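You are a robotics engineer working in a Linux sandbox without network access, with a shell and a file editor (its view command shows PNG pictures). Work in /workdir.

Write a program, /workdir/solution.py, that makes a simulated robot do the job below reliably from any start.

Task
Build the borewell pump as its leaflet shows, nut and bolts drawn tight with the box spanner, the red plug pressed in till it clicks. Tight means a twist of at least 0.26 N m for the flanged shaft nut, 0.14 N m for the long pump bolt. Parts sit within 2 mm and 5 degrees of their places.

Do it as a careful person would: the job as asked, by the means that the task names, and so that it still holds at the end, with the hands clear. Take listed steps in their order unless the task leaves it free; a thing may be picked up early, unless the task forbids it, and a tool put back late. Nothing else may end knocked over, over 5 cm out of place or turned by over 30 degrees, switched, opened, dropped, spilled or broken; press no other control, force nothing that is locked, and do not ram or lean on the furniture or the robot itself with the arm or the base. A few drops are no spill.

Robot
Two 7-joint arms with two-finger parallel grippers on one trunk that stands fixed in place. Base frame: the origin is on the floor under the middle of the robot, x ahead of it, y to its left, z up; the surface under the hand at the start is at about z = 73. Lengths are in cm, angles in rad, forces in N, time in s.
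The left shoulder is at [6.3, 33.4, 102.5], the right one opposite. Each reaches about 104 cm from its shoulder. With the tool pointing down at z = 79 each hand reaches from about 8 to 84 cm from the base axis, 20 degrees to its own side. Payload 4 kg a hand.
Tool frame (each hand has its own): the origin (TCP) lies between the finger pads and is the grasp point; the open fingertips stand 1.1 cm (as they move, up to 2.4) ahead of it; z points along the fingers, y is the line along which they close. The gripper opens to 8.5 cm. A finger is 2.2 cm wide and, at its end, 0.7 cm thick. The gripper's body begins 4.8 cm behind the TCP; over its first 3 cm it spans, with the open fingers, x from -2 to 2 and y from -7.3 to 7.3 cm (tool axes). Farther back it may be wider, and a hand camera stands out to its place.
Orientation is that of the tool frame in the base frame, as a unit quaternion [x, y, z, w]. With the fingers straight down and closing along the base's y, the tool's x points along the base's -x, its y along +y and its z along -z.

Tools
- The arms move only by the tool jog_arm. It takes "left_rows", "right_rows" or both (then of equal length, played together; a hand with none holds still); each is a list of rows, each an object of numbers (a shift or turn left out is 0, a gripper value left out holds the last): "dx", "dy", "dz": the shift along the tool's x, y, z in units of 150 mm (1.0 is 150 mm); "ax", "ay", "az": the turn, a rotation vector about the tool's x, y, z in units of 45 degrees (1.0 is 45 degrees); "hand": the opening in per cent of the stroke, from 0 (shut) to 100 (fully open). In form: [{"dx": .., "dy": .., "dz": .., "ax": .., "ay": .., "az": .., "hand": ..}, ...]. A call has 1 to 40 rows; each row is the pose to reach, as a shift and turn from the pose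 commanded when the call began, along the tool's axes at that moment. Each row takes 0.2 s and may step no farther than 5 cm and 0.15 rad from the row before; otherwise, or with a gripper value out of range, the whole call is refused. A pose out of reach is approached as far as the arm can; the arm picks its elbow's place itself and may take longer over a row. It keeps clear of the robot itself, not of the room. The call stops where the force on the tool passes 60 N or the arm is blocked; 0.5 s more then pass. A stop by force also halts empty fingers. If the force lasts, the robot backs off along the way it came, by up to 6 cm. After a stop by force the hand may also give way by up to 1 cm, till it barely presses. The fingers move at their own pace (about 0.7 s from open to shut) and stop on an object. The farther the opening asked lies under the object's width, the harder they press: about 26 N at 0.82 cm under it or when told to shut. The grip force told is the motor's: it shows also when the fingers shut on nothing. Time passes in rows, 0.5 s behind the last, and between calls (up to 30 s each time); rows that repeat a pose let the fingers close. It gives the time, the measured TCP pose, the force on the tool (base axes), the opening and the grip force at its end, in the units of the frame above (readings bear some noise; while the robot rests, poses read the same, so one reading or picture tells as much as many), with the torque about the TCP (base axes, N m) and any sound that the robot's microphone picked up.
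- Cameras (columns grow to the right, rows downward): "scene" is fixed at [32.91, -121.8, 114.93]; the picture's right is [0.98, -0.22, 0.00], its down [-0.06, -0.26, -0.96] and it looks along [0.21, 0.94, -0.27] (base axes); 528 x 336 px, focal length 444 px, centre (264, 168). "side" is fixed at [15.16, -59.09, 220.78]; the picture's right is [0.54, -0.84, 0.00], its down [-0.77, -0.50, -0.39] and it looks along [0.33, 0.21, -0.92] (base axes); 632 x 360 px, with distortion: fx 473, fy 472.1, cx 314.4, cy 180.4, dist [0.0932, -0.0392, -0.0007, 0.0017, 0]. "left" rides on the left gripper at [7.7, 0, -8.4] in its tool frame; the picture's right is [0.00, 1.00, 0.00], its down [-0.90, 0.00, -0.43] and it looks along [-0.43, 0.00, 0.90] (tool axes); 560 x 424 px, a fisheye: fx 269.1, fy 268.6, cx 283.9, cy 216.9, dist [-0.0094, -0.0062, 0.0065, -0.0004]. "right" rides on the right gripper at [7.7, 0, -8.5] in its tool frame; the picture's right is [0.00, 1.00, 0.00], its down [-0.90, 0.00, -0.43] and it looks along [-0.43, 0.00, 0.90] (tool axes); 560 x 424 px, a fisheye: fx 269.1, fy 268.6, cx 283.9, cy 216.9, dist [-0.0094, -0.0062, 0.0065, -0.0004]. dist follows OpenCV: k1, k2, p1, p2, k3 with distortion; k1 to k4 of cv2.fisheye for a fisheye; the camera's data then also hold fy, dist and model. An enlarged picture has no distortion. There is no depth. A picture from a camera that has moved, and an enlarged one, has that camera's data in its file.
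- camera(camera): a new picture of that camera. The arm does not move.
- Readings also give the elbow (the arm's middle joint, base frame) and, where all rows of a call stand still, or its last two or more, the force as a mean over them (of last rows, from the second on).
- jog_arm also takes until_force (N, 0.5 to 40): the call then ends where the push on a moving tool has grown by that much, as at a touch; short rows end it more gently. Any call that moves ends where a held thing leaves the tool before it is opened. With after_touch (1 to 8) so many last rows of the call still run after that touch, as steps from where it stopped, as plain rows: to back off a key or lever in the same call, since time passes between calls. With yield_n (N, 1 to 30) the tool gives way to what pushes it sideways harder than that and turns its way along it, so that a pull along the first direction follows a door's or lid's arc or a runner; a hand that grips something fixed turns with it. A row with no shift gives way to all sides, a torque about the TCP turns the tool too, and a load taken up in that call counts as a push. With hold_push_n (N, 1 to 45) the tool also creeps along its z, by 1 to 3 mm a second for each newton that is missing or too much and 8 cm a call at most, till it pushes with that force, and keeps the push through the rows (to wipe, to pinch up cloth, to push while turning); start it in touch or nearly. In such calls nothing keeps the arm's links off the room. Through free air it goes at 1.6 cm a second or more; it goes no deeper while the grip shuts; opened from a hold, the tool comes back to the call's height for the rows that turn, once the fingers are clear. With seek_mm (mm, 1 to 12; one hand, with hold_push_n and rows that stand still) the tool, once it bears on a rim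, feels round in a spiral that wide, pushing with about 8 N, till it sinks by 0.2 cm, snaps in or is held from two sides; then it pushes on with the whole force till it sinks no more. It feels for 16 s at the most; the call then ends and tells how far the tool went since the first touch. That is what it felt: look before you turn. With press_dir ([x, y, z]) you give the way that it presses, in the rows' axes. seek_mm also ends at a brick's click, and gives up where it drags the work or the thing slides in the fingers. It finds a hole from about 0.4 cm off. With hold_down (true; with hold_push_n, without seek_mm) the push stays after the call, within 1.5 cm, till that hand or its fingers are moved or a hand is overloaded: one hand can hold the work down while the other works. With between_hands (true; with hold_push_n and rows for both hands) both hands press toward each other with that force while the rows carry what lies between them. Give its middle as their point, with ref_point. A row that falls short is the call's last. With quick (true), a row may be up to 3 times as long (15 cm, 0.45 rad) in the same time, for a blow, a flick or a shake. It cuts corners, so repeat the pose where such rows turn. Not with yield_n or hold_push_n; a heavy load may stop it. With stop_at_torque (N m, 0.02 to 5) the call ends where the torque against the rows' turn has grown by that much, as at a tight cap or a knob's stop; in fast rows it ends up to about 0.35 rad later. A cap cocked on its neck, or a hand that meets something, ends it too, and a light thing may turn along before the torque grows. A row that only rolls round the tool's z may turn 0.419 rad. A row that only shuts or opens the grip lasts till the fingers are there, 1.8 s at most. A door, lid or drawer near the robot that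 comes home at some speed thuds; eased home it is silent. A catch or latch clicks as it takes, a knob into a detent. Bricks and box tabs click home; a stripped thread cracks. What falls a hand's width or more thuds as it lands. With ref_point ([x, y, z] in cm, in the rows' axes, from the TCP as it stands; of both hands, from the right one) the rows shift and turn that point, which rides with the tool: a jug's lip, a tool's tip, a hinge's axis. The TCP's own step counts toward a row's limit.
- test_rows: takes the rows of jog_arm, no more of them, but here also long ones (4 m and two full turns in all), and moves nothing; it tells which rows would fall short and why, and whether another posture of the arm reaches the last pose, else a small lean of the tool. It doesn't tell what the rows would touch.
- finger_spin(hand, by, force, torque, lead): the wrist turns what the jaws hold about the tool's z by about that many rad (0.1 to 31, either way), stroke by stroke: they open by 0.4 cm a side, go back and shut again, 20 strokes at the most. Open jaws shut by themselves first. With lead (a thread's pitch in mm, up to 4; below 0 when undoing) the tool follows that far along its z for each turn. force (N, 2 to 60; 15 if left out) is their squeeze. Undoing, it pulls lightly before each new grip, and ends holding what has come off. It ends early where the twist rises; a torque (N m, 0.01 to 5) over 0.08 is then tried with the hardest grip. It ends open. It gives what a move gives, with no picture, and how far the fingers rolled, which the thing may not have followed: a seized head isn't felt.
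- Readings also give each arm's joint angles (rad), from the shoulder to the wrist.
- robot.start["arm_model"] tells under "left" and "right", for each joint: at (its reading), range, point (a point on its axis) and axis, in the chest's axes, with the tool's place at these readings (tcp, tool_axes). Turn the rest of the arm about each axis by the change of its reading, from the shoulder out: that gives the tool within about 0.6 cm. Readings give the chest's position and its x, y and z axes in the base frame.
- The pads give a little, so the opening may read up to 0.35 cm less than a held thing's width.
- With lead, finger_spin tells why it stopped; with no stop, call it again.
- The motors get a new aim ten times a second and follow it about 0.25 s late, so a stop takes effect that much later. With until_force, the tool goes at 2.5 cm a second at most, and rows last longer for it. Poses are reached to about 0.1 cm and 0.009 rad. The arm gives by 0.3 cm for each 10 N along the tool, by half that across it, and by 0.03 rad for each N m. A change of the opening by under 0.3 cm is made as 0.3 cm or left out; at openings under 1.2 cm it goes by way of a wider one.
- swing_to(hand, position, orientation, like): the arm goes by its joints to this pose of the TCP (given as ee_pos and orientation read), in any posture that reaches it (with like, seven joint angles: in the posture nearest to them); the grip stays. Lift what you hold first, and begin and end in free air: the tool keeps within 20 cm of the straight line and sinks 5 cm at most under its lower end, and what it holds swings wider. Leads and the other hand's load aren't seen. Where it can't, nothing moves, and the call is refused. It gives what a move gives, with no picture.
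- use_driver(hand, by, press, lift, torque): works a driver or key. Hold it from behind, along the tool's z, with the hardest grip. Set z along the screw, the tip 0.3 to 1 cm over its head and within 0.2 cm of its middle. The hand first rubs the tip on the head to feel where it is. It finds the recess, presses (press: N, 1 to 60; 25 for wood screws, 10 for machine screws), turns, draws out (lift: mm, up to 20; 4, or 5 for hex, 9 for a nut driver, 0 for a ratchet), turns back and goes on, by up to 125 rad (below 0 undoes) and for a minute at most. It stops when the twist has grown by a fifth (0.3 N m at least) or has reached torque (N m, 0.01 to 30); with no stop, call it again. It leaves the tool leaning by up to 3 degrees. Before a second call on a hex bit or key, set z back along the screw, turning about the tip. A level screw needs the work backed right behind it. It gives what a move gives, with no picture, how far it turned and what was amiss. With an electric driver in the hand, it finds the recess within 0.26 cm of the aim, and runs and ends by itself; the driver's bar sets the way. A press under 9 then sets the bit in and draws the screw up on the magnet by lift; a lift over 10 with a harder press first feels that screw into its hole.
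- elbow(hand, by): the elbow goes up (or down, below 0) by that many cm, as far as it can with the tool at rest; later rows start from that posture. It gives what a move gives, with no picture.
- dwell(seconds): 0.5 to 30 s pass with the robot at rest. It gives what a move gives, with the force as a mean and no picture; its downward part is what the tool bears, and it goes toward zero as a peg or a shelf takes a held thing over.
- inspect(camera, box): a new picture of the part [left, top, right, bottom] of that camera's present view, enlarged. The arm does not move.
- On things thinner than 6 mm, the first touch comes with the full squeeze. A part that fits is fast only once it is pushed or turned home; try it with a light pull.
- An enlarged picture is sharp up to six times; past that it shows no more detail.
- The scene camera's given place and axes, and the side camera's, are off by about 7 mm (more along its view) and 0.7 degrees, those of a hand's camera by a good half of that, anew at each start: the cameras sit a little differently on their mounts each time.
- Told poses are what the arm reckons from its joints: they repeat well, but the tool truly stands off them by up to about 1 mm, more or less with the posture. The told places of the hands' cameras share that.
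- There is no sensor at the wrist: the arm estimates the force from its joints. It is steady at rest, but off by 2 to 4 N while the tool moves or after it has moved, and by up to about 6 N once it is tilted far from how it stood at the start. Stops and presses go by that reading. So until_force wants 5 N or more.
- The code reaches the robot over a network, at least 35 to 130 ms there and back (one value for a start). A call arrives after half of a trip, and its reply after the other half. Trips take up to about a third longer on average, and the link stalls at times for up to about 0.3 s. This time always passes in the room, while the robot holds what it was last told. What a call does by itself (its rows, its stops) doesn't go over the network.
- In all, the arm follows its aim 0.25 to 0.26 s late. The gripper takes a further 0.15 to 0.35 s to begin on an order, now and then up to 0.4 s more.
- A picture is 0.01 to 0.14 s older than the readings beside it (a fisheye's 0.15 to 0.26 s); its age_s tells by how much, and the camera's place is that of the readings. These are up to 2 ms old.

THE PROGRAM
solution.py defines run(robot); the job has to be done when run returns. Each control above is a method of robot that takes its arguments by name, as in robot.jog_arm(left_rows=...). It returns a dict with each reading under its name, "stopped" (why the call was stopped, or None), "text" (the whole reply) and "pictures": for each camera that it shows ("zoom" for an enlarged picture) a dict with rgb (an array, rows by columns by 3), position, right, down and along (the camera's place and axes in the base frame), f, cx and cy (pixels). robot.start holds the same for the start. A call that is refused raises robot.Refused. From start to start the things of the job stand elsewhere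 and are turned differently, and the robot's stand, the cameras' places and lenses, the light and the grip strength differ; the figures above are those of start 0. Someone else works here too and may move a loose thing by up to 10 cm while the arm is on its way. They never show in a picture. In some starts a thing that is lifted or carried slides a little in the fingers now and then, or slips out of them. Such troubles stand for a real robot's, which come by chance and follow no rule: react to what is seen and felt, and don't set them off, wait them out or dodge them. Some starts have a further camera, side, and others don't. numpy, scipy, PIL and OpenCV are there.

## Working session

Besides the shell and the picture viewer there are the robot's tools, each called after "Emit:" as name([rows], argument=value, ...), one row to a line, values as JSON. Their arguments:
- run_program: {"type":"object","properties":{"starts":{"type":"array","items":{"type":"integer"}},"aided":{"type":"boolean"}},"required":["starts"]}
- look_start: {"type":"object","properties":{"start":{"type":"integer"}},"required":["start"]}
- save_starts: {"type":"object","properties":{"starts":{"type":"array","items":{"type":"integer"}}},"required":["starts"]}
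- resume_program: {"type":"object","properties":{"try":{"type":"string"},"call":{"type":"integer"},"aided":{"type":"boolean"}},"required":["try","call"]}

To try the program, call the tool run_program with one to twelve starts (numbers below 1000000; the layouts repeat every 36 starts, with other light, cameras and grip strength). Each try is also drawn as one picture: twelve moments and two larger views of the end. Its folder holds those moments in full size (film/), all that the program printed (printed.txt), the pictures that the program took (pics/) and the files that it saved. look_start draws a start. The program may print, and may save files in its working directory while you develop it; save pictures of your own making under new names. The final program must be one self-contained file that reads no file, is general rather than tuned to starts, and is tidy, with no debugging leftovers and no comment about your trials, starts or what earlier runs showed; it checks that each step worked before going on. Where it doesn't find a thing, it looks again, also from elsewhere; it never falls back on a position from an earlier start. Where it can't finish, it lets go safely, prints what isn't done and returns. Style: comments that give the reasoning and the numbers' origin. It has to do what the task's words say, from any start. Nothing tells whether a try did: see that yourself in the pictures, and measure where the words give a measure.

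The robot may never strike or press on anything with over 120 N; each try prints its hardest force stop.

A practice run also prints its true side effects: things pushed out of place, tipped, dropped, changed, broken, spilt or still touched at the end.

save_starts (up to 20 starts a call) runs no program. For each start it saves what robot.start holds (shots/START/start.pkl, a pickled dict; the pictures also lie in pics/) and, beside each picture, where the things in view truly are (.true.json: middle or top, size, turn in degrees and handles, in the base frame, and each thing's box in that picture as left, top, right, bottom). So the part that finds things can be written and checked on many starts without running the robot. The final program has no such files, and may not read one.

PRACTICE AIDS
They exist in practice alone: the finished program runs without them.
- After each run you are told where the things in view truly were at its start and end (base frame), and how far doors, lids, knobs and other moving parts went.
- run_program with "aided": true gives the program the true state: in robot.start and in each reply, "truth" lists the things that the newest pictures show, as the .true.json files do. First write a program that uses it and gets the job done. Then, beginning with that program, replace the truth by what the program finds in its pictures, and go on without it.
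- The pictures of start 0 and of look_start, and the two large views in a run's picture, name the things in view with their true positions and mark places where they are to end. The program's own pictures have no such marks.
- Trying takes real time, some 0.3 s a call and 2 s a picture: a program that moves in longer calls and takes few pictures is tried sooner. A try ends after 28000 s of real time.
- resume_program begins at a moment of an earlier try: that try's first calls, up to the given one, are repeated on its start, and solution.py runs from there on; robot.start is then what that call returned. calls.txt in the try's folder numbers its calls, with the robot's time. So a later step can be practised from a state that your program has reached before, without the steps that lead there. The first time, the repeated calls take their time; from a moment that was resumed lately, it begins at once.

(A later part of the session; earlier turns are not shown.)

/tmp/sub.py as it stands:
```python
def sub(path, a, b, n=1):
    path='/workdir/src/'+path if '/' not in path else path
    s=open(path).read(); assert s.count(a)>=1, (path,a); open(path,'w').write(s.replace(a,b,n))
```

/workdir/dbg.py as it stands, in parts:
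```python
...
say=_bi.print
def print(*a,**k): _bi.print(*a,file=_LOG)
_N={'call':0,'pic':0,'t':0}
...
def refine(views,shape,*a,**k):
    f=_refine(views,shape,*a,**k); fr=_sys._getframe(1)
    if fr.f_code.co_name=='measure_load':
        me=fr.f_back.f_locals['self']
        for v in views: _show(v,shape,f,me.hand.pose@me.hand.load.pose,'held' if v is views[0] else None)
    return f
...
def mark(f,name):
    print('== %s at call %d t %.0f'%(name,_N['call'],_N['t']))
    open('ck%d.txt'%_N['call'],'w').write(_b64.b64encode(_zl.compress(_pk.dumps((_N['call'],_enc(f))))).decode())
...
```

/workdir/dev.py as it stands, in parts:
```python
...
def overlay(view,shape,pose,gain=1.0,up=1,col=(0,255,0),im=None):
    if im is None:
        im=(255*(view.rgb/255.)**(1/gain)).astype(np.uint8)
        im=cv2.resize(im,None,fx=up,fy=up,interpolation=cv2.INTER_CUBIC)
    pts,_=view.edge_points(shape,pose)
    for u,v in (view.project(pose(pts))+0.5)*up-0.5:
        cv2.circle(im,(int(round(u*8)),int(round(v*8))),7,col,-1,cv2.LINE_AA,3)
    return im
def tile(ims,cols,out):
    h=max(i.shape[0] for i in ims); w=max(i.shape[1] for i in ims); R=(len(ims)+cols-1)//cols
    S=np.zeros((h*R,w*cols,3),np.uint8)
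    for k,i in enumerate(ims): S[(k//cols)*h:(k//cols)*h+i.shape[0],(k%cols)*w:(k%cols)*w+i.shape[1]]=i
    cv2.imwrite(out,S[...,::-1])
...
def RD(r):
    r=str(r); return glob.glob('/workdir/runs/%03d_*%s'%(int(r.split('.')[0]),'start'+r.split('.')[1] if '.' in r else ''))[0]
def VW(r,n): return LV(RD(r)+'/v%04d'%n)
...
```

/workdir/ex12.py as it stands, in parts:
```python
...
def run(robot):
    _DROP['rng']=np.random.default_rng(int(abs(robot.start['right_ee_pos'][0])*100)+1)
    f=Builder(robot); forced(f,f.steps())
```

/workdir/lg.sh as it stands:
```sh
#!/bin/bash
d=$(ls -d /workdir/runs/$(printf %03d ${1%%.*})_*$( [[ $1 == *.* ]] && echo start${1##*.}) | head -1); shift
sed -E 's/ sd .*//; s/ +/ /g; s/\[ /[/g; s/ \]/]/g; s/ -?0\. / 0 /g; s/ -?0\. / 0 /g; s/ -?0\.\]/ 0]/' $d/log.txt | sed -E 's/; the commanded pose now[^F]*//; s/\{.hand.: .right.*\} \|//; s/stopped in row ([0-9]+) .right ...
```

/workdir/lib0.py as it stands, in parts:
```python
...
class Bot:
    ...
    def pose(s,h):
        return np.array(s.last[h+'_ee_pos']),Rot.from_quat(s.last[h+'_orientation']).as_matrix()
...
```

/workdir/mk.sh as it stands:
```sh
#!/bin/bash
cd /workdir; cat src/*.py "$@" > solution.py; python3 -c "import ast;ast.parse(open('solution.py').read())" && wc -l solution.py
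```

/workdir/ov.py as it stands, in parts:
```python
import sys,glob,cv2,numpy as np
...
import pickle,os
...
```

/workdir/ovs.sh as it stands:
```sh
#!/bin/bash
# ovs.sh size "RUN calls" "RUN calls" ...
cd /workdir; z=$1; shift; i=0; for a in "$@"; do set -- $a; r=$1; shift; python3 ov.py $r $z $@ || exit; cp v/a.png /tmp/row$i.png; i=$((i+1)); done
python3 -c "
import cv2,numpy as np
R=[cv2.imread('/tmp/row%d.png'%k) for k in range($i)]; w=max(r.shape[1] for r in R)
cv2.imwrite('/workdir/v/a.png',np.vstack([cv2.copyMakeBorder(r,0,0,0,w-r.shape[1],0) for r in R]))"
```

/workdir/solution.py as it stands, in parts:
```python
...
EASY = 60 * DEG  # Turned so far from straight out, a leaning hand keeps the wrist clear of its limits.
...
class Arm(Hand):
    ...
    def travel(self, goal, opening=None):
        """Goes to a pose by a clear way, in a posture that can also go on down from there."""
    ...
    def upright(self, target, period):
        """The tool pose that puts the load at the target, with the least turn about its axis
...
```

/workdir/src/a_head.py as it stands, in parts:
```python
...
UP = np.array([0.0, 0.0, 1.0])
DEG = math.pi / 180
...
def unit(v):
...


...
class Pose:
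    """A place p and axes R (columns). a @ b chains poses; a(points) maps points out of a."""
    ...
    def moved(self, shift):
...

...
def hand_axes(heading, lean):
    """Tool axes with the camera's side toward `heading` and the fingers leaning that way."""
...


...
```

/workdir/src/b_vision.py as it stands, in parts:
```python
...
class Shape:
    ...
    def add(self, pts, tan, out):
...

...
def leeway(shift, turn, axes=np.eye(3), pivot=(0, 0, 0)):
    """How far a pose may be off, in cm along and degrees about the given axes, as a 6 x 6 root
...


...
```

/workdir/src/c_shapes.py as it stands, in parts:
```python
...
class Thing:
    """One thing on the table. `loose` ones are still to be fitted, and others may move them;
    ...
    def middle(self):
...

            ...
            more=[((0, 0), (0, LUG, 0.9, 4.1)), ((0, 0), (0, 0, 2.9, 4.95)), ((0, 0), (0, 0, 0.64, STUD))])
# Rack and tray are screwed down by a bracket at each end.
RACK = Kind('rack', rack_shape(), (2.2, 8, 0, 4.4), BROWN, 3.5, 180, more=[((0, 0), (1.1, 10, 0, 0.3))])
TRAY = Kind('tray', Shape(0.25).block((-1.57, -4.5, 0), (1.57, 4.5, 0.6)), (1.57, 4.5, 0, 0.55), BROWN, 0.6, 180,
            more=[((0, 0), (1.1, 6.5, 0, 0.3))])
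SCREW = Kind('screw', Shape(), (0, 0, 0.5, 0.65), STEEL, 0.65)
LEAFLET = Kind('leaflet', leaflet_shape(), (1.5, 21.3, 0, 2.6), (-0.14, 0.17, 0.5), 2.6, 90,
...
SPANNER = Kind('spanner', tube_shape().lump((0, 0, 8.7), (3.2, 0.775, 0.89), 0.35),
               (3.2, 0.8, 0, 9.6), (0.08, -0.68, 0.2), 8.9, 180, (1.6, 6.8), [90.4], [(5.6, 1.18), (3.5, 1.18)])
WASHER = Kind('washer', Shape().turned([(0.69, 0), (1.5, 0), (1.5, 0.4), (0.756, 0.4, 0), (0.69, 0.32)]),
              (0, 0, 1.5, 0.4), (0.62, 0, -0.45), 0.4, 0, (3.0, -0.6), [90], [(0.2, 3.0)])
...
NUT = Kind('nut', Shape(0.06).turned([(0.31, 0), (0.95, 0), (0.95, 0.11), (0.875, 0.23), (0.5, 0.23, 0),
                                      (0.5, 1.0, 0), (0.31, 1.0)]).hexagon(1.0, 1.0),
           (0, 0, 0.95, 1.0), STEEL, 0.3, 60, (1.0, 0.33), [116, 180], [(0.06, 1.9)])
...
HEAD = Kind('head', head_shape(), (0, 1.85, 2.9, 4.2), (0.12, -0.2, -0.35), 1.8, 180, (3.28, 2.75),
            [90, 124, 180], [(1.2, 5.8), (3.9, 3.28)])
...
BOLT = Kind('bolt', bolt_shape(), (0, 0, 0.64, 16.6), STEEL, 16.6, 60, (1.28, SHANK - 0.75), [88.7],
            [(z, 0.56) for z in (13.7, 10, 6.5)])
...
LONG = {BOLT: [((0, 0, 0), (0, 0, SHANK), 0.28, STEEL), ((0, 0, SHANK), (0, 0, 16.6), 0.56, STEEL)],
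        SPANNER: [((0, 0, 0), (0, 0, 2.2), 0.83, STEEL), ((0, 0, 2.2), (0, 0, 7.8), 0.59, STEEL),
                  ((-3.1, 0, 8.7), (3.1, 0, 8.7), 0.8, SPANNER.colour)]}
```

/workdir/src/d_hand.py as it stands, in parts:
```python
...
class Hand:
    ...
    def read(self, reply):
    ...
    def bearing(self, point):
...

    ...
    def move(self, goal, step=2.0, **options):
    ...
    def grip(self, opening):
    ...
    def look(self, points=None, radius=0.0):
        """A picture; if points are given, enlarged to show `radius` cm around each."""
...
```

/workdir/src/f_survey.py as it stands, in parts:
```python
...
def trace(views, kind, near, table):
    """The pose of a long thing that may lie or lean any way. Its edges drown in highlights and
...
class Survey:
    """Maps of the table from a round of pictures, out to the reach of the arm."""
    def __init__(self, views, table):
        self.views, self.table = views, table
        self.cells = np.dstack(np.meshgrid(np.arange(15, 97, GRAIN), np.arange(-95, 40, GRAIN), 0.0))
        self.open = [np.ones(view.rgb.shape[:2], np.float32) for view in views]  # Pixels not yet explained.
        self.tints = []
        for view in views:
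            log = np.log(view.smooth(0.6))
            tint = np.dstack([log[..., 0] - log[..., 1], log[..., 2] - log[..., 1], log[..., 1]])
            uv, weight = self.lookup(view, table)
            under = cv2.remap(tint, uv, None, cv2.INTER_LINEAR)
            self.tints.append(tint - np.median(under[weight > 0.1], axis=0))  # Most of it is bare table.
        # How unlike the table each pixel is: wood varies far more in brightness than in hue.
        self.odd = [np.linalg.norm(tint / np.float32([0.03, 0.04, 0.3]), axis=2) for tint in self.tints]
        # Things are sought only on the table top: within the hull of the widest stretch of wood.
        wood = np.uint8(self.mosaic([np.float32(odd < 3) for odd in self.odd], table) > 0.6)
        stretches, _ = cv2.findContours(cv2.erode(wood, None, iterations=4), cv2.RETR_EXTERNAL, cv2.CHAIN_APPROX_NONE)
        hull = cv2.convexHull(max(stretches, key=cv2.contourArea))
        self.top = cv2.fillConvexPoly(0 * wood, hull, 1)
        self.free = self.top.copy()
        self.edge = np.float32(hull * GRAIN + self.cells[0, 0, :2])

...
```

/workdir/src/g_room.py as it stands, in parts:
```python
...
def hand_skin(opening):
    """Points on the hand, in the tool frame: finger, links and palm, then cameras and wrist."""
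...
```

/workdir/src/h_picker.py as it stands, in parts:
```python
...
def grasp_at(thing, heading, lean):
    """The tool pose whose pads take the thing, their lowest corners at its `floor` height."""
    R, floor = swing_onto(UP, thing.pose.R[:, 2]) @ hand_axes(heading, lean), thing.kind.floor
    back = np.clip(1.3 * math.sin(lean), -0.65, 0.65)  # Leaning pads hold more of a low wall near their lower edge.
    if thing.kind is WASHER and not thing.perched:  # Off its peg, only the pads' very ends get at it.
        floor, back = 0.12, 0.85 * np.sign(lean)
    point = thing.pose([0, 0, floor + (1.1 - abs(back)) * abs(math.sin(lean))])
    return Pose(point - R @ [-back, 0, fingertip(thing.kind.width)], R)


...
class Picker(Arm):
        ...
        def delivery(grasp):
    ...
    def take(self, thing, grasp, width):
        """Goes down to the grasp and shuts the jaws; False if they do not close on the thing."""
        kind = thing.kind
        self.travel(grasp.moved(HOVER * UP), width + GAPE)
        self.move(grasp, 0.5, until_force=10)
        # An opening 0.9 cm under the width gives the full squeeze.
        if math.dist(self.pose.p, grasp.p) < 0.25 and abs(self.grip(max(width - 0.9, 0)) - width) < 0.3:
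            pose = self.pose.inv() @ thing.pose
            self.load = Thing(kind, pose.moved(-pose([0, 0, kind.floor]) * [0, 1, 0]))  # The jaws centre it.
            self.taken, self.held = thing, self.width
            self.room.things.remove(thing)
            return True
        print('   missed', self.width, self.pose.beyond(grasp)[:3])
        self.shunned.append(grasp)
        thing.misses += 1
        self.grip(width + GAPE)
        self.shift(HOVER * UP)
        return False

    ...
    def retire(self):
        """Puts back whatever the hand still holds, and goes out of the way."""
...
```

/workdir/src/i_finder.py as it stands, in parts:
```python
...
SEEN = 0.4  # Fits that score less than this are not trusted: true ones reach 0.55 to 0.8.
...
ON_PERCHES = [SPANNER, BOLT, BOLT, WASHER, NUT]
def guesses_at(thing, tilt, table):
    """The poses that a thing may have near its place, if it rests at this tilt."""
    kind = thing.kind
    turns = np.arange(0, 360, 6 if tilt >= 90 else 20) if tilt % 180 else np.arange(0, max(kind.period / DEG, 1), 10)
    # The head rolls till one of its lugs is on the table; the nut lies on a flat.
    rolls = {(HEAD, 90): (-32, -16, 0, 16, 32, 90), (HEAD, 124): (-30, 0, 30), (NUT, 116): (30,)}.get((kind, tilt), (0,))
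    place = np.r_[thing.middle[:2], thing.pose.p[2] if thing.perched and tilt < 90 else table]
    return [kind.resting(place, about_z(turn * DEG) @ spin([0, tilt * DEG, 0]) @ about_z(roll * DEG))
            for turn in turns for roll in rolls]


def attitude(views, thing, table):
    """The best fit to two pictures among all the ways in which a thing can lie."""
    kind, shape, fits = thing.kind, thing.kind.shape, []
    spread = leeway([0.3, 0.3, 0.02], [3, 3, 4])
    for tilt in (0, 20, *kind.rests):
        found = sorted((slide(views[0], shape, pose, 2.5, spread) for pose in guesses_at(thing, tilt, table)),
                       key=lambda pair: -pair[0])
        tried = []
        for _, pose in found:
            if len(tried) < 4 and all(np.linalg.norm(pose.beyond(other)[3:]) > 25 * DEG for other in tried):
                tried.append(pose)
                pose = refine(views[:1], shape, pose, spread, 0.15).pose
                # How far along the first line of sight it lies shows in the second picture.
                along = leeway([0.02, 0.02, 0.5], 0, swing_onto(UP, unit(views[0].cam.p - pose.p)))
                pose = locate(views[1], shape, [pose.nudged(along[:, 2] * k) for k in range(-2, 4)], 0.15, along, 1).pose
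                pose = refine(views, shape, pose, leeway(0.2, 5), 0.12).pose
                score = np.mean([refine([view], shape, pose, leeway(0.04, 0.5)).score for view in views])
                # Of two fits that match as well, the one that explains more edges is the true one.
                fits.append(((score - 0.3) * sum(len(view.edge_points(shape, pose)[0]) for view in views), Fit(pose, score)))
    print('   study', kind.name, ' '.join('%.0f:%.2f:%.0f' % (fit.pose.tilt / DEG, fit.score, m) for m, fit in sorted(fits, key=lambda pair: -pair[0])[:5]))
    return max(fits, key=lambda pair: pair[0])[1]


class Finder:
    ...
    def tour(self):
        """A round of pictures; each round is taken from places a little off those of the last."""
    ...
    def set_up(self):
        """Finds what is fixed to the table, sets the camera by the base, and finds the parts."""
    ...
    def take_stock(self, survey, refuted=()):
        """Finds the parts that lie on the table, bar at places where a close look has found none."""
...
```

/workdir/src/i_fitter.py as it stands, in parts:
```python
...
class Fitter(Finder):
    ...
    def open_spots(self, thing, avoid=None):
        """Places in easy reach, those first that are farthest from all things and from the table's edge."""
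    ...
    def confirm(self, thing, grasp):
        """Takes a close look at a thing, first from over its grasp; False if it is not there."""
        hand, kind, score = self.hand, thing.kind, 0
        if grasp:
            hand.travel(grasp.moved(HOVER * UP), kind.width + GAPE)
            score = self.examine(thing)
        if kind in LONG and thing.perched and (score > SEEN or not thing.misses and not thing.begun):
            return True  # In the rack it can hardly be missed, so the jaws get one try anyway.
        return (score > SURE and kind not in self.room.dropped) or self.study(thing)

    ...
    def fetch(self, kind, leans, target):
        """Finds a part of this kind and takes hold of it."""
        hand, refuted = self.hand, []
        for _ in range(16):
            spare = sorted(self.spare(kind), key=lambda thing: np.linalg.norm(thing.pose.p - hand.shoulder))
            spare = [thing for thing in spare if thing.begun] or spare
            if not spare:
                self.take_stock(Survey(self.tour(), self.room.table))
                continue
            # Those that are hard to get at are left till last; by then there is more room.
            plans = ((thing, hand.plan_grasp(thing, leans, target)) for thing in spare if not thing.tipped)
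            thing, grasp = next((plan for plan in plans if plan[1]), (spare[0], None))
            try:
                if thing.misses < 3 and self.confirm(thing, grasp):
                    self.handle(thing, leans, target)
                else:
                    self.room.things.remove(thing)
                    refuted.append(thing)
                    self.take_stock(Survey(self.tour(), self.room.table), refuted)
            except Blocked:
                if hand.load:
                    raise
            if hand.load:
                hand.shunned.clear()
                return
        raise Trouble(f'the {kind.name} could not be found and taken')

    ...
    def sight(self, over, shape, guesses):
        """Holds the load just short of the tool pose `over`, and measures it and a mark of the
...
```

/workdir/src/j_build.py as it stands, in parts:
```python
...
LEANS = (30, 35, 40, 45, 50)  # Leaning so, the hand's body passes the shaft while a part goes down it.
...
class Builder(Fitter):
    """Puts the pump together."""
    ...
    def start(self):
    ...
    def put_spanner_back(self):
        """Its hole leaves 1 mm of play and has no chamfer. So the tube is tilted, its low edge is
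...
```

```bash
cd /workdir && F="stock|TEST|swung|wound|study [a-z]+ [0-9]+:|check|turn [0-9]+ tw"; for s in 3 17 14; do echo "--- $s"; W=140 ./lg.sh 57.$s . 2000 | awk '/DROP (nut|span|bolt)/{f=1} /short|FAILED/{if(f)print; f=0} f' | grep -v -E "$F" | head -22; done
```

```text
--- 3
DROP nut 3 [-1.118 -2.825 6.596] top 15.0
SLIP the nut keeps slipping out of the fingers [62.55 -16.41 83.58]
 plan nut cost 2.0 lean 1 turn 38
 #749 examine NUT 0.15 d [0.21 0.41 -0.01 0.87 0.28 -31.25]
 #753,757 study nut 0.19 tilt 176 mid [63.98 -16.38 73.26] low -0.27
 #789,793 study nut 0.48 tilt 115 mid [62.38 -10.23 74.2] low 0.51
 turn right nut tilt 115 -> 115 lean 10 -> 10 head 115 turn 90 at [53.29 -10.112] drop 0.0
 OFF [0.206 0.096 0.629 0.001 -0.009 0] [0.185 1.016 -0.25 1.171 0.049 0.981 1.658] ['time_s: 1607.3', 'left_ee_pos: [42.37, 42.41, 112.52]'
 missed 3.59 [0.206 0.096 0.629]
 OFF [-0.189 -0.054 -0.645 -0.001 0.012 0.004] [-0.054 0.899 -0.307 1.463 -0.278 0.717 1.508] ['time_s: 1616.7', 'left_ee_pos: [42.39, 42.41
 #805,809 study nut 0.51 tilt 116 mid [62.39 -10.23 74.2] low 0.51
 turn right nut tilt 116 -> 116 lean 10 -> 10 head -64 turn 90 at [53.29 -10.112] drop 0.0
--- 17
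DROP nut 5 [-2.067 -5.716 6.831] top 15.0
SLIP the nut keeps slipping out of the fingers [61.67 -14.19 83.82]
 plan nut cost 2.0 lean 0 turn 38
 #369 examine NUT 0.25 d [-0.44 0.35 0.01 0.3 0.06 -29.56]
 #373,377 study nut 0.31 tilt 119 mid [63.77 -8.44 73.89] low 0.20
 #437,441 study nut 0.31 tilt 115 mid [62.72 -8. 72.94] low -0.75
 #473,477 study nut 0.18 tilt 113 mid [58.79 34.13 72.69] low -1.04
 #543,547 study nut 0.32 tilt 118 mid [63.83 -8.47 73.86] low 0.17
 plan nut cost 0.1 lean 0 turn 64
 #580 examine NUT 0.04 d [-0.47 -1.34 0.02 0 0 10.99]
 #584,588 study nut 0.07 tilt 177 mid [29.31 34.11 72.54] low -0.99
 #649,653 study nut 0.29 tilt 120 mid [63.6 -8.55 73.98] low 0.29
 #691,695 study nut 0.10 tilt 117 mid [33.32 34.26 72.62] low -1.06
 #756,760 study nut 0.31 tilt 118 mid [63.79 -8.48 73.83] low 0.15
 #792,796 study nut 0.16 tilt 119 mid [58.58 34.47 72.4] low -1.29
 #829,833 study nut 0.13 tilt 179 mid [78.11 13.85 75.33] low 1.81
 #866,870 study nut 0.20 tilt 113 mid [38.98 34.09 72.36] low -1.36
 #902,906 study nut 0.16 tilt 110 mid [59.43 34.13 72.57] low -1.19
FAILED shaft nut the nut could not be found and taken
--- 14
DROP nut 5 [-2.219 -5.621 6.837] top 15.0
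SLIP the nut keeps slipping out of the fingers [66.5 -24.07 83.87]
 plan nut cost 1.8 lean 0 turn 47
 #484 examine NUT 0.16 d [0.37 0.18 -0.01 -0.1 -0.01 7.93]
 #488,492 study nut 0.25 tilt 119 mid [68.83 -21.19 72.73] low -1.00
DROP spanner 6 [-4.384 -7.037 7.259] top 15.9
SLIP the spanner keeps slipping out of the fingers [71.9 -23.11 90.18]
 plan spanner cost 6.4 lean -30 turn 166
 #714 examine SPANNER 0.20 d [-0.41 0.33 -0.03 -0.37 -0.25 13.35]
 plan spanner cost 6.4 lean -30 turn 166
 #718 t1627 jog_arm {} | heard: thud F [-1.2, -3.0, 0.7] T [0.26, -0.18, 0.49] w 0.72
 missed 0.72 [0. 0 0]
 plan spanner cost 12.4 lean -30 turn 166
 #724 examine SPANNER 0.27 d [0.99 0.7 0.11 -0.4 2.85 26.68]
 #728,732 trace spanner 0.29 tilt 9 mid [76.99 -15.9 78.64] low 0.72 axis [-0.01 -0.15 0.99]
 rough spanner 0.69 0.24 [87.4 -14. 73.048] [91.265 -16.425 73.877] 88
 rough spanner 0.52 0.24 [91. -12.2 73.048] [90.957 -16.563 74.312] 95
 #769,773 trace spanner 0.60 tilt 95 mid [91.02 -16.52 74.33] low -0.24 axis [-0.43 0.9 -0.08]
FAILED tighten the nut the spanner cannot be reached
```

```bash
cd /workdir && ./ovs.sh 300 "57.14 714 724 728 732" "57.17 369 373 377 437" "57.3 789 793 805 809"; W=120 ./lg.sh 57.14 . 2000 | awk '/DROP nut/{f=1} /short|FAILED/{if(f)print; f=0} f' | grep -v -E "stock|TEST|swung|wound|study [a-z]+ [0-9]+:" | sed -n 6,30p
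```

```text
(no output)
```

View /workdir/v/a.png

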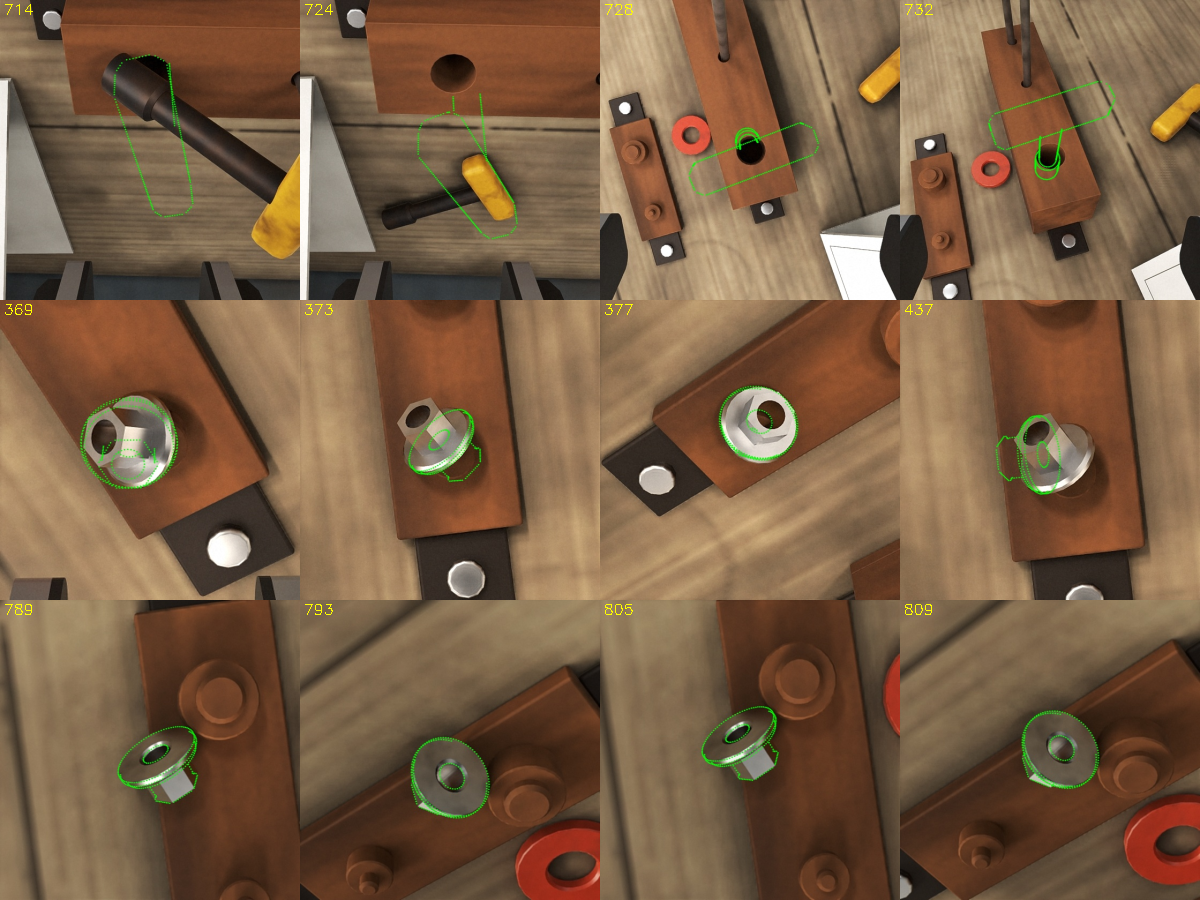

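```bash
cd /workdir && python3 - <<'E'
from sub import sub
sub('c_shapes.py',"""            more=[((0, 0), (1.1, 6.5, 0, 0.3))])
SCREW""","""            more=[((0, 0), (1.1, 6.5, 0, 0.3)), ((0, 2.5), (0, 0, 0.9, 1.5)), ((0, -2.5), (0, 0, 0.5, 1.2))])
SCREW""")
sub('c_shapes.py',"# Rack and tray are screwed down by a bracket at each end.","# Rack and tray are screwed down by a bracket at each end; the tray has pegs for the washer and the nut.")
sub('f_survey.py',"self.top = cv2.fillConvexPoly(0 * wood, hull, 1)","self.top = cv2.erode(cv2.fillConvexPoly(0 * wood, hull, 1), None, iterations=7)")
sub('i_finder.py',"""    turns = np.arange(0, 360, 6 if tilt >= 90 else 20) if tilt % 180 else np.arange(0, max(kind.period / DEG, 1), 10)
""","""    turns = np.arange(0, 360, 6 if tilt >= 90 else 400 / tilt) if tilt % 180 else np.arange(0, max(kind.period / DEG, 1), 10)
""")
sub('i_finder.py',"""    rolls = {(HEAD, 90): (-32, -16, 0, 16, 32, 90), (HEAD, 124): (-30, 0, 30), (NUT, 116): (30,)}.get((kind, tilt), (0,))
    place = np.r_[thing.middle[:2], thing.pose.p[2] if thing.perched and tilt < 90 else table]
""","""    rolls = {(HEAD, 90): (-32, -16, 0, 16, 32, 90), (HEAD, 124): (-30, 0, 30), (NUT, 116): (30,)}.get(
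        (kind, tilt), (0, 30) if kind is NUT and tilt % 180 else (0,))
    place = np.r_[thing.middle[:2], thing.pose.p[2] if thing.perched and not tilt else table]
""")
sub('i_finder.py',"""    for tilt in (0, 20, *kind.rests):
""","""    # The nut and the washer may also hang askew on a peg.
    for tilt in (0, 20, *(40, 60) * (kind in ON_PERCHES), *kind.rests):
""")
sub('i_finder.py',"for k in range(-2, 4)], 0.15, along, 1).pose","for k in range(-2, 5)], 0.15, along, 1).pose")
sub('i_finder.py',"""                score = np.mean([refine([view], shape, pose, leeway(0.04, 0.5)).score for view in views])
""","""                scores = [refine([view], shape, pose, leeway(0.04, 0.5)).score for view in views]
                score = min(np.mean(scores), 2 * min(scores))  # What shows in only one picture is not there.
""")
sub('i_fitter.py',"""        if kind in LONG and thing.perched and (score > SEEN or not thing.misses and not thing.begun):
            return True  # In the rack it can hardly be missed, so the jaws get one try anyway.
""","""        if kind in LONG and (score > SEEN or not thing.misses and kind not in self.room.dropped):
            return True  # Left in the rack it can hardly be missed, so the jaws get one try anyway.
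""")
s=open('src/i_fitter.py').read()
a=s.index("        for _ in range(16):\n"); b=s.index("            # Those that are hard to get at")
s=s[:a]+'''        for _ in range(20):
            spare = sorted(self.spare(kind), key=lambda thing: np.linalg.norm(thing.pose.p - hand.shoulder))
            spare = [thing for thing in spare if thing.begun] or spare
            if not spare:
                self.take_stock(Survey(self.tour(), self.room.table), refuted)
                if refuted and not self.spare(kind):  # With no other place left, one that was given up gets a second look.
                    refuted[0].misses = 0
                    self.room.things.append(refuted.pop(0))
                continue
'''+s[b:]
open('src/i_fitter.py','w').write(s)
sub('h_picker.py',"""        self.move(grasp, 0.5, until_force=10)
        # An opening 0.9 cm under the width gives the full squeeze.
        if math.dist(self.pose.p, grasp.p) < 0.25 and""","""        # For what is only a few mm high, the fingertips go on till they brush the ground.
        self.move(grasp.moved(-0.2 * UP * (kind in (WASHER, BOLT) and not thing.perched)), 0.5, until_force=10)
        # An opening 0.9 cm under the width gives the full squeeze.
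        if math.dist(self.pose.p, grasp.p) < 0.3 and""")
sub('h_picker.py',"floor, back = 0.12, 0.85 * np.sign(lean)","floor, back = 0.15, 0.85 * np.sign(lean)")
E
cat > t16.py <<'E'
from dev import *
import builtins
K={k.name:k for k in globals().values() if isinstance(k,Kind)}
ims=[]
for a in sys.argv[1:]:
    r,n=a.split(':'); name,p,R,per,table,ns=pickle.load(open(RD(r)+'/s%04d.pkl'%int(n),'rb')); V=[VW(r,k) for k in ns]
    th=Thing(K[name],Pose(p,R),True,per); t=time.time(); f=trace(V,th.kind,th.pose,table) if th.kind in LONG else attitude(V,th,table)
    print(a,'%.0fs %.2f tilt %.0f'%(time.time()-t,f.score,f.pose.tilt/DEG),f.pose([0,0,th.kind.height/2]))
    ims+=[cv2.resize(overlay(v,th.kind.shape,f.pose),(210,210),interpolation=cv2.INTER_AREA) for v in V]
tile(ims,6,'v/a.png')
E
python3 t16.py 57.13:103 57.13:117 57.17:373 57.17:437 57.3:789 57.3:753 57.3:103 57.13:802 57.17:105
```

```text
   study washer 35:0.59:99 24:0.32:8 24:0.30:-2 85:0.28:-5 39:0.25:-16
57.13:103 6s 0.59 tilt 35 [63.046 -4.557 74.44 ]
   study washer 34:0.58:92 35:0.43:44 90:0.34:13 90:0.31:3 24:0.29:-2
57.13:117 6s 0.58 tilt 34 [63.054 -4.534 74.471]
   study nut 49:0.55:165 50:0.47:112 55:0.40:68 55:0.34:27 119:0.31:4
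57.17:373 14s 0.55 tilt 49 [63.299 -7.816 74.56 ]
   study nut 48:0.55:168 49:0.54:162 50:0.47:113 51:0.45:100 115:0.31:6
57.17:437 14s 0.55 tilt 48 [63.3   -7.812 74.581]
   study nut 115:0.48:92 177:0.26:-20 177:0.25:-22 4:0.26:-27 4:0.25:-36
57.3:789 14s 0.48 tilt 115 [ 62.383 -10.231  74.202]
   study nut 176:0.19:-53 177:0.18:-55 118:0.19:-59 117:0.18:-62 60:0.19:-67
57.3:753 15s 0.19 tilt 176 [ 63.977 -16.377  73.264]
   study washer 94:0.26:-11 86:0.22:-26 41:0.19:-36 90:0.17:-37 58:0.17:-39
57.3:103 7s 0.26 tilt 94 [65.273 -9.321 76.373]
   study nut 113:0.43:65 172:0.30:2 172:0.29:-4 113:0.29:-8 116:0.24:-32
57.13:802 19s 0.43 tilt 113 [59.723 -7.554 73.681]
   study washer 4:0.47:61 14:0.44:48 14:0.41:40 13:0.38:27 18:0.36:23
57.17:105 7s 0.47 tilt 4 [63.948 -3.681 74.562]
```

```bash
cd /workdir && cat > ex13.py <<'E'

def cycle(f,kind,leans,home,reps,rng):
    hand=f.hand; target=f.base@Pose([0,0,21 if kind is BOLT else 15.5])
    for rep in range(reps+1):
        c=_N['call']
        f.fetch(kind,leans,target)
        print('GOT',kind.name,rep,'calls',_N['call']-c,'held %.2f'%hand.held)
        if rep and kind is not SPANNER: f.sight(hand.delivery(hand.load.pose,target,0),f.pump,[f.base])
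        if rep==reps:
            if kind is SPANNER: f.put_spanner_back()
            else:
                spot=f.open_spots(Thing(kind,home))[0]; p=hand.upright(Pose(spot+0.8*UP),0); hand.travel(hand.delivery(hand.load.pose,Pose(spot+0.8*UP),0))
                hand.grip(4); hand.load=None; f.wanted.remove(kind); hand.move(hand.pose.moved(4*UP))
            return
        way=unit((f.base.p-home.p)*[1,1,0]); at=home.p+way*rng.uniform(1.2 if kind in LONG else 0,5)+rng.normal(size=3)*[.4,.4,0]+UP*rng.uniform(4.5,7)
        goal=hand.delivery(hand.load.pose,Pose(at),kind.period if kind is SPANNER else 0)
        hand.travel(goal); hand.grip(kind.width+1.5); hand.load=None; hand.travel(hand.pose.moved(2*UP)); print('DROP',kind.name,at-home.p)
        f.room.dropped.add(kind); f.room.things.append(Thing(kind,home,True,True))

@guarded
def run(robot):
    f=Builder(robot); f.start(); f.set_up(); mark(f,'set up'); hand=f.hand
    rng=np.random.default_rng(int(abs(robot.start['right_ee_pos'][0])*100)+SEED); bad=[]
    if TOUCH:
      spot=f.open_spots(f.spare(WASHER)[0])[0]
      for lean,w in ((0,0),(0,3),(20,3),(50,0.6)):
        R=hand_axes(hand.bearing(spot)+EASY,lean*DEG); low=(hand_skin(w)@R[2]).min(); p=Pose(spot+(0.8-low)*UP,R); hand.travel(p,w); hand.move(p.moved(-1.5*UP),0.1,until_force=6)
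        hand.read(robot.dwell(seconds=0.5)); print('TOUCH',lean,w,'%.2f'%(hand.measured(hand_skin(hand.width))[:,2].min()-f.room.table),hand.force); hand.pose=hand.measured; hand.move(p)
    for kind,reps in PLAN:
        leans={WASHER:LEANS,NUT:(0,),SPANNER:(-20,-25,-30),BOLT:(-20,-25,-30,-35,-40)}[kind]
        home=min(f.spare(kind),key=lambda t:np.linalg.norm(t.pose.p-hand.shoulder)).pose
        try: cycle(f,kind,leans,home,reps,rng)
        except (Trouble,robot.Refused) as e:
            print('FAILED',kind.name,e); bad.append(str(e)); f.hand.retire()
        mark(f,kind.name)
    say('failed',bad)
E
echo "SEED=1; TOUCH=True; PLAN=[(WASHER,2),(NUT,2),(SPANNER,2),(BOLT,3)]" > /tmp/cfg.py; ./mk.sh dbg.py /tmp/cfg.py ex13.py
```

```text
2211 solution.py
```

Emit:
run_program(starts=[3,13,14,18])

```text
start 3: the program ran to its end; ended at 2027 s after 1151 calls; force stops 0; side effects: none; picture: runs/058_start3/film.png
truly, at the start (base frame, cm): fibre thrust washer middle [63.7, -8.8, 74.7], turned -90.0 degrees; black stage impeller middle [39.5, -33.9, 74.0], turned -161.0 degrees; cream diffuser bowl middle [33.8, -52.5, 74.2], turned 55.0 degrees; black stage impeller middle [45.3, 8.7, 74.0], turned -5.0 degrees; cream diffuser bowl middle [62.9, -46.7, 74.2], turned -102.0 degrees; black stage impeller middle [48.0, -25.2, 74.0], turned -23.0 degrees; cream diffuser bowl middle [42.9, -42.7, 74.2], turned -33.0 degrees; black stage impeller middle [53.3, -5.1, 74.0], turned 174.0 degrees; cream diffuser bowl middle [47.1, -65.3, 74.2], turned -49.0 degrees; bronze shaft sleeve middle [52.2, -15.2, 73.6], turned -99.0 degrees; grey valve body middle [70.0, -35.0, 74.9], turned -175.0 degrees; blue valve poppet middle [70.8, -24.1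, 74.3], turned -152.0 degrees; brass discharge head middle [62.3, -72.6, 75.1], turned -27.0 degrees; flanged shaft nut middle [63.7, -13.5, 74.7], turned -90.0 degrees; long pump bolt middle [71.8, -0.5, 81.7], turned -90.0 degrees; long pump bolt middle [72.2, -4.6, 81.7], turned -90.0 degrees
truly, at the end (base frame, cm): fibre thrust washer middle [60.9, -8.6, 73.5], turned -75.0 degrees; black stage impeller middle [39.5, -33.9, 74.0], turned -161.0 degrees; cream diffuser bowl middle [33.8, -52.5, 74.2], turned 55.0 degrees; black stage impeller middle [45.3, 8.7, 74.0], turned -5.0 degrees; cream diffuser bowl middle [62.9, -46.7, 74.2], turned -102.0 degrees; black stage impeller middle [48.0, -25.2, 74.0], turned -23.0 degrees; cream diffuser bowl middle [42.9, -42.7, 74.2], turned -33.0 degrees; black stage impeller middle [53.3, -5.1, 74.0], turned 174.0 degrees; cream diffuser bowl middle [47.1, -65.3, 74.2], turned -49.0 degrees; bronze shaft sleeve middle [52.2, -15.2, 73.6], turned -99.0 degrees; grey valve body middle [70.0, -35.0, 74.9], turned -175.0 degrees; blue valve poppet middle [75.0, -23.4, 74.3], turned -149.0 degrees; brass discharge head middle [62.3, -72.6, 75.1], turned -27.0 degrees; flanged shaft nut middle [59.6, -18.9, 73.5], turned 23.0 degrees; long pump bolt middle [71.8, -0.5, 81.7], turned -90.0 degrees; long pump bolt middle [72.2, -21.8, 73.5], turned 21.0 degrees
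failed ['the washer keeps slipping out of the fingers', 'the nut could not be found and taken', 'the spanner could not be found and taken', 'the bolt cannot be got out of the rack']

start 13: the program ran to its end; ended at 1074 s after 495 calls; force stops 0; side effects: none; picture: runs/058_start13/film.png
truly, at the start (base frame, cm): fibre thrust washer middle [63.7, -3.8, 74.7], turned -90.0 degrees; black stage impeller middle [55.7, -12.9, 74.0], turned -96.0 degrees; cream diffuser bowl middle [69.3, -28.1, 74.2], turned 136.0 degrees; black stage impeller middle [43.7, 7.2, 74.0], turned 103.0 degrees; cream diffuser bowl middle [51.9, -39.4, 74.2], turned 64.0 degrees; black stage impeller middle [44.5, -14.5, 74.0], turned -41.0 degrees; cream diffuser bowl middle [42.2, -61.2, 74.2], turned 176.0 degrees; black stage impeller middle [56.2, 0.2, 74.0], turned -157.0 degrees; cream diffuser bowl middle [67.7, -37.1, 74.2], turned 84.0 degrees; bronze shaft sleeve middle [58.2, 12.1, 73.6], turned 4.0 degrees; grey valve body middle [37.1, -40.9, 74.9], turned 133.0 degrees; blue valve poppet middle [42.7, -2.5, 74.3], turned -107.0 degrees; brass discharge head middle [62.4, -45.0, 75.1], turned 1.0 degrees; flanged shaft nut middle [63.7, -8.5, 74.7], turned -90.0 degrees; long pump bolt middle [71.8, 4.5, 81.7], turned -90.0 degrees; long pump bolt middle [72.2, 0.4, 81.7], turned -90.0 degrees
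truly, at the end (base frame, cm): fibre thrust washer middle [64.3, -6.2, 73.8], turned -64.0 degrees; black stage impeller middle [42.2, -27.9, 74.0], turned -80.0 degrees; cream diffuser bowl middle [69.3, -28.1, 74.2], turned 136.0 degrees; black stage impeller middle [43.7, 7.2, 74.0], turned 103.0 degrees; cream diffuser bowl middle [51.9, -39.4, 74.2], turned 64.0 degrees; black stage impeller middle [44.5, -14.5, 74.0], turned -41.0 degrees; cream diffuser bowl middle [42.2, -61.2, 74.2], turned 176.0 degrees; black stage impeller middle [32.5, -8.0, 74.0], turned -116.0 degrees; cream diffuser bowl middle [67.7, -37.1, 74.2], turned 84.0 degrees; bronze shaft sleeve middle [58.2, 12.1, 73.6], turned 4.0 degrees; grey valve body middle [37.1, -40.9, 74.9], turned 133.0 degrees; blue valve poppet middle [42.7, -2.5, 74.3], turned -107.0 degrees; brass discharge head middle [62.4, -45.0, 75.1], turned 1.0 degrees; flanged shaft nut middle [54.1, -3.0, 73.5], turned 66.0 degrees; long pump bolt middle [71.8, 4.5, 81.7], turned -90.0 degrees; long pump bolt middle [59.8, -1.8, 73.7], turned 112.0 degrees
failed ['the washer cannot be reached', 'the spanner cannot be reached', 'the bolt cannot be reached']

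start 14: the program ran to its end; ended at 3321 s after 1601 calls; force stops 0; side effects: none; picture: runs/058_start14/film.png
truly, at the start (base frame, cm): fibre thrust washer middle [68.7, -13.8, 74.7], turned -90.0 degrees; black stage impeller middle [52.0, -40.1, 74.0], turned 58.0 degrees; cream diffuser bowl middle [37.6, -35.5, 74.2], turned 149.0 degrees; black stage impeller middle [47.3, -7.0, 74.0], turned 17.0 degrees; cream diffuser bowl middle [59.7, -79.2, 74.2], turned 164.0 degrees; black stage impeller middle [60.4, -6.2, 74.0], turned -19.0 degrees; cream diffuser bowl middle [72.2, -29.9, 74.2], turned -175.0 degrees; black stage impeller middle [70.3, 8.4, 74.0], turned -90.0 degrees; cream diffuser bowl middle [54.9, -57.2, 74.2], turned -103.0 degrees; bronze shaft sleeve middle [51.8, 4.2, 73.6], turned 35.0 degrees; grey valve body middle [63.3, -50.3, 74.9], turned 98.0 degrees; blue valve poppet middle [52.3, -32.5, 74.3], turned -44.0 degrees; brass discharge head middle [67.1, -68.2, 75.1], turned 3.0 degrees; flanged shaft nut middle [68.7, -18.5, 74.7], turned -90.0 degrees; long pump bolt middle [76.8, -5.5, 81.7], turned -90.0 degrees; long pump bolt middle [77.2, -9.6, 81.7], turned -90.0 degrees
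truly, at the end (base frame, cm): 
failed ['the washer cannot be reached', 'the nut could not be found and taken', 'the bolt cannot be got out of the rack']

start 18: the program ran to its end; ended at 2029 s after 910 calls; force stops 0; side effects: none; picture: runs/058_start18/film.png
truly, at the start (base frame, cm): fibre thrust washer middle [63.7, -3.8, 74.7], turned -90.0 degrees; black stage impeller middle [59.4, -37.3, 74.0], turned 167.0 degrees; cream diffuser bowl middle [46.6, -30.7, 74.2], turned 31.0 degrees; black stage impeller middle [67.5, -22.4, 74.0], turned 122.0 degrees; cream diffuser bowl middle [46.5, -50.1, 74.2], turned 86.0 degrees; black stage impeller middle [54.0, -8.6, 74.0], turned 103.0 degrees; cream diffuser bowl middle [42.7, -20.3, 74.2], turned -64.0 degrees; black stage impeller middle [50.9, 2.1, 74.0], turned -164.0 degrees; cream diffuser bowl middle [64.5, -47.4, 74.2], turned -178.0 degrees; bronze shaft sleeve middle [71.6, -16.7, 73.6], turned -90.0 degrees; grey valve body middle [60.9, -60.5, 74.9], turned 108.0 degrees; blue valve poppet middle [30.7, -16.2, 74.3], turned 175.0 degrees; brass discharge head middle [77.3, -61.9, 75.1], turned 52.0 degrees; flanged shaft nut middle [63.7, -8.5, 74.7], turned -90.0 degrees; long pump bolt middle [71.8, 4.5, 81.7], turned -90.0 degrees; long pump bolt middle [72.2, 0.4, 81.7], turned -90.0 degrees
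truly, at the end (base frame, cm): fibre thrust washer middle [41.0, -6.1, 73.2], turned 72.0 degrees; black stage impeller middle [59.4, -37.3, 74.0], turned 167.0 degrees; cream diffuser bowl middle [46.6, -30.7, 74.2], turned 31.0 degrees; black stage impeller middle [39.9, 6.7, 74.0], turned -168.0 degrees; cream diffuser bowl middle [46.5, -50.1, 74.2], turned 86.0 degrees; black stage impeller middle [41.1, -6.1, 74.4], turned 143.0 degrees; cream diffuser bowl middle [42.7, -20.3, 74.2], turned -64.0 degrees; black stage impeller middle [49.0, 2.1, 74.0], turned -160.0 degrees; cream diffuser bowl middle [64.5, -47.4, 74.2], turned -178.0 degrees; bronze shaft sleeve middle [49.8, -40.8, 73.6], turned -86.0 degrees; grey valve body middle [60.9, -60.5, 74.9], turned 108.0 degrees; blue valve poppet middle [30.7, -16.2, 74.3], turned 175.0 degrees; brass discharge head middle [77.3, -61.9, 75.1], turned 52.0 degrees; flanged shaft nut middle [53.3, -10.4, 73.5], turned 55.0 degrees; long pump bolt middle [64.4, -11.7, 74.0], turned 156.0 degrees; long pump bolt middle [61.7, 4.6, 73.5], turned 75.0 degrees
failed ['the spanner cannot be reached', 'the bolt cannot be reached']
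```

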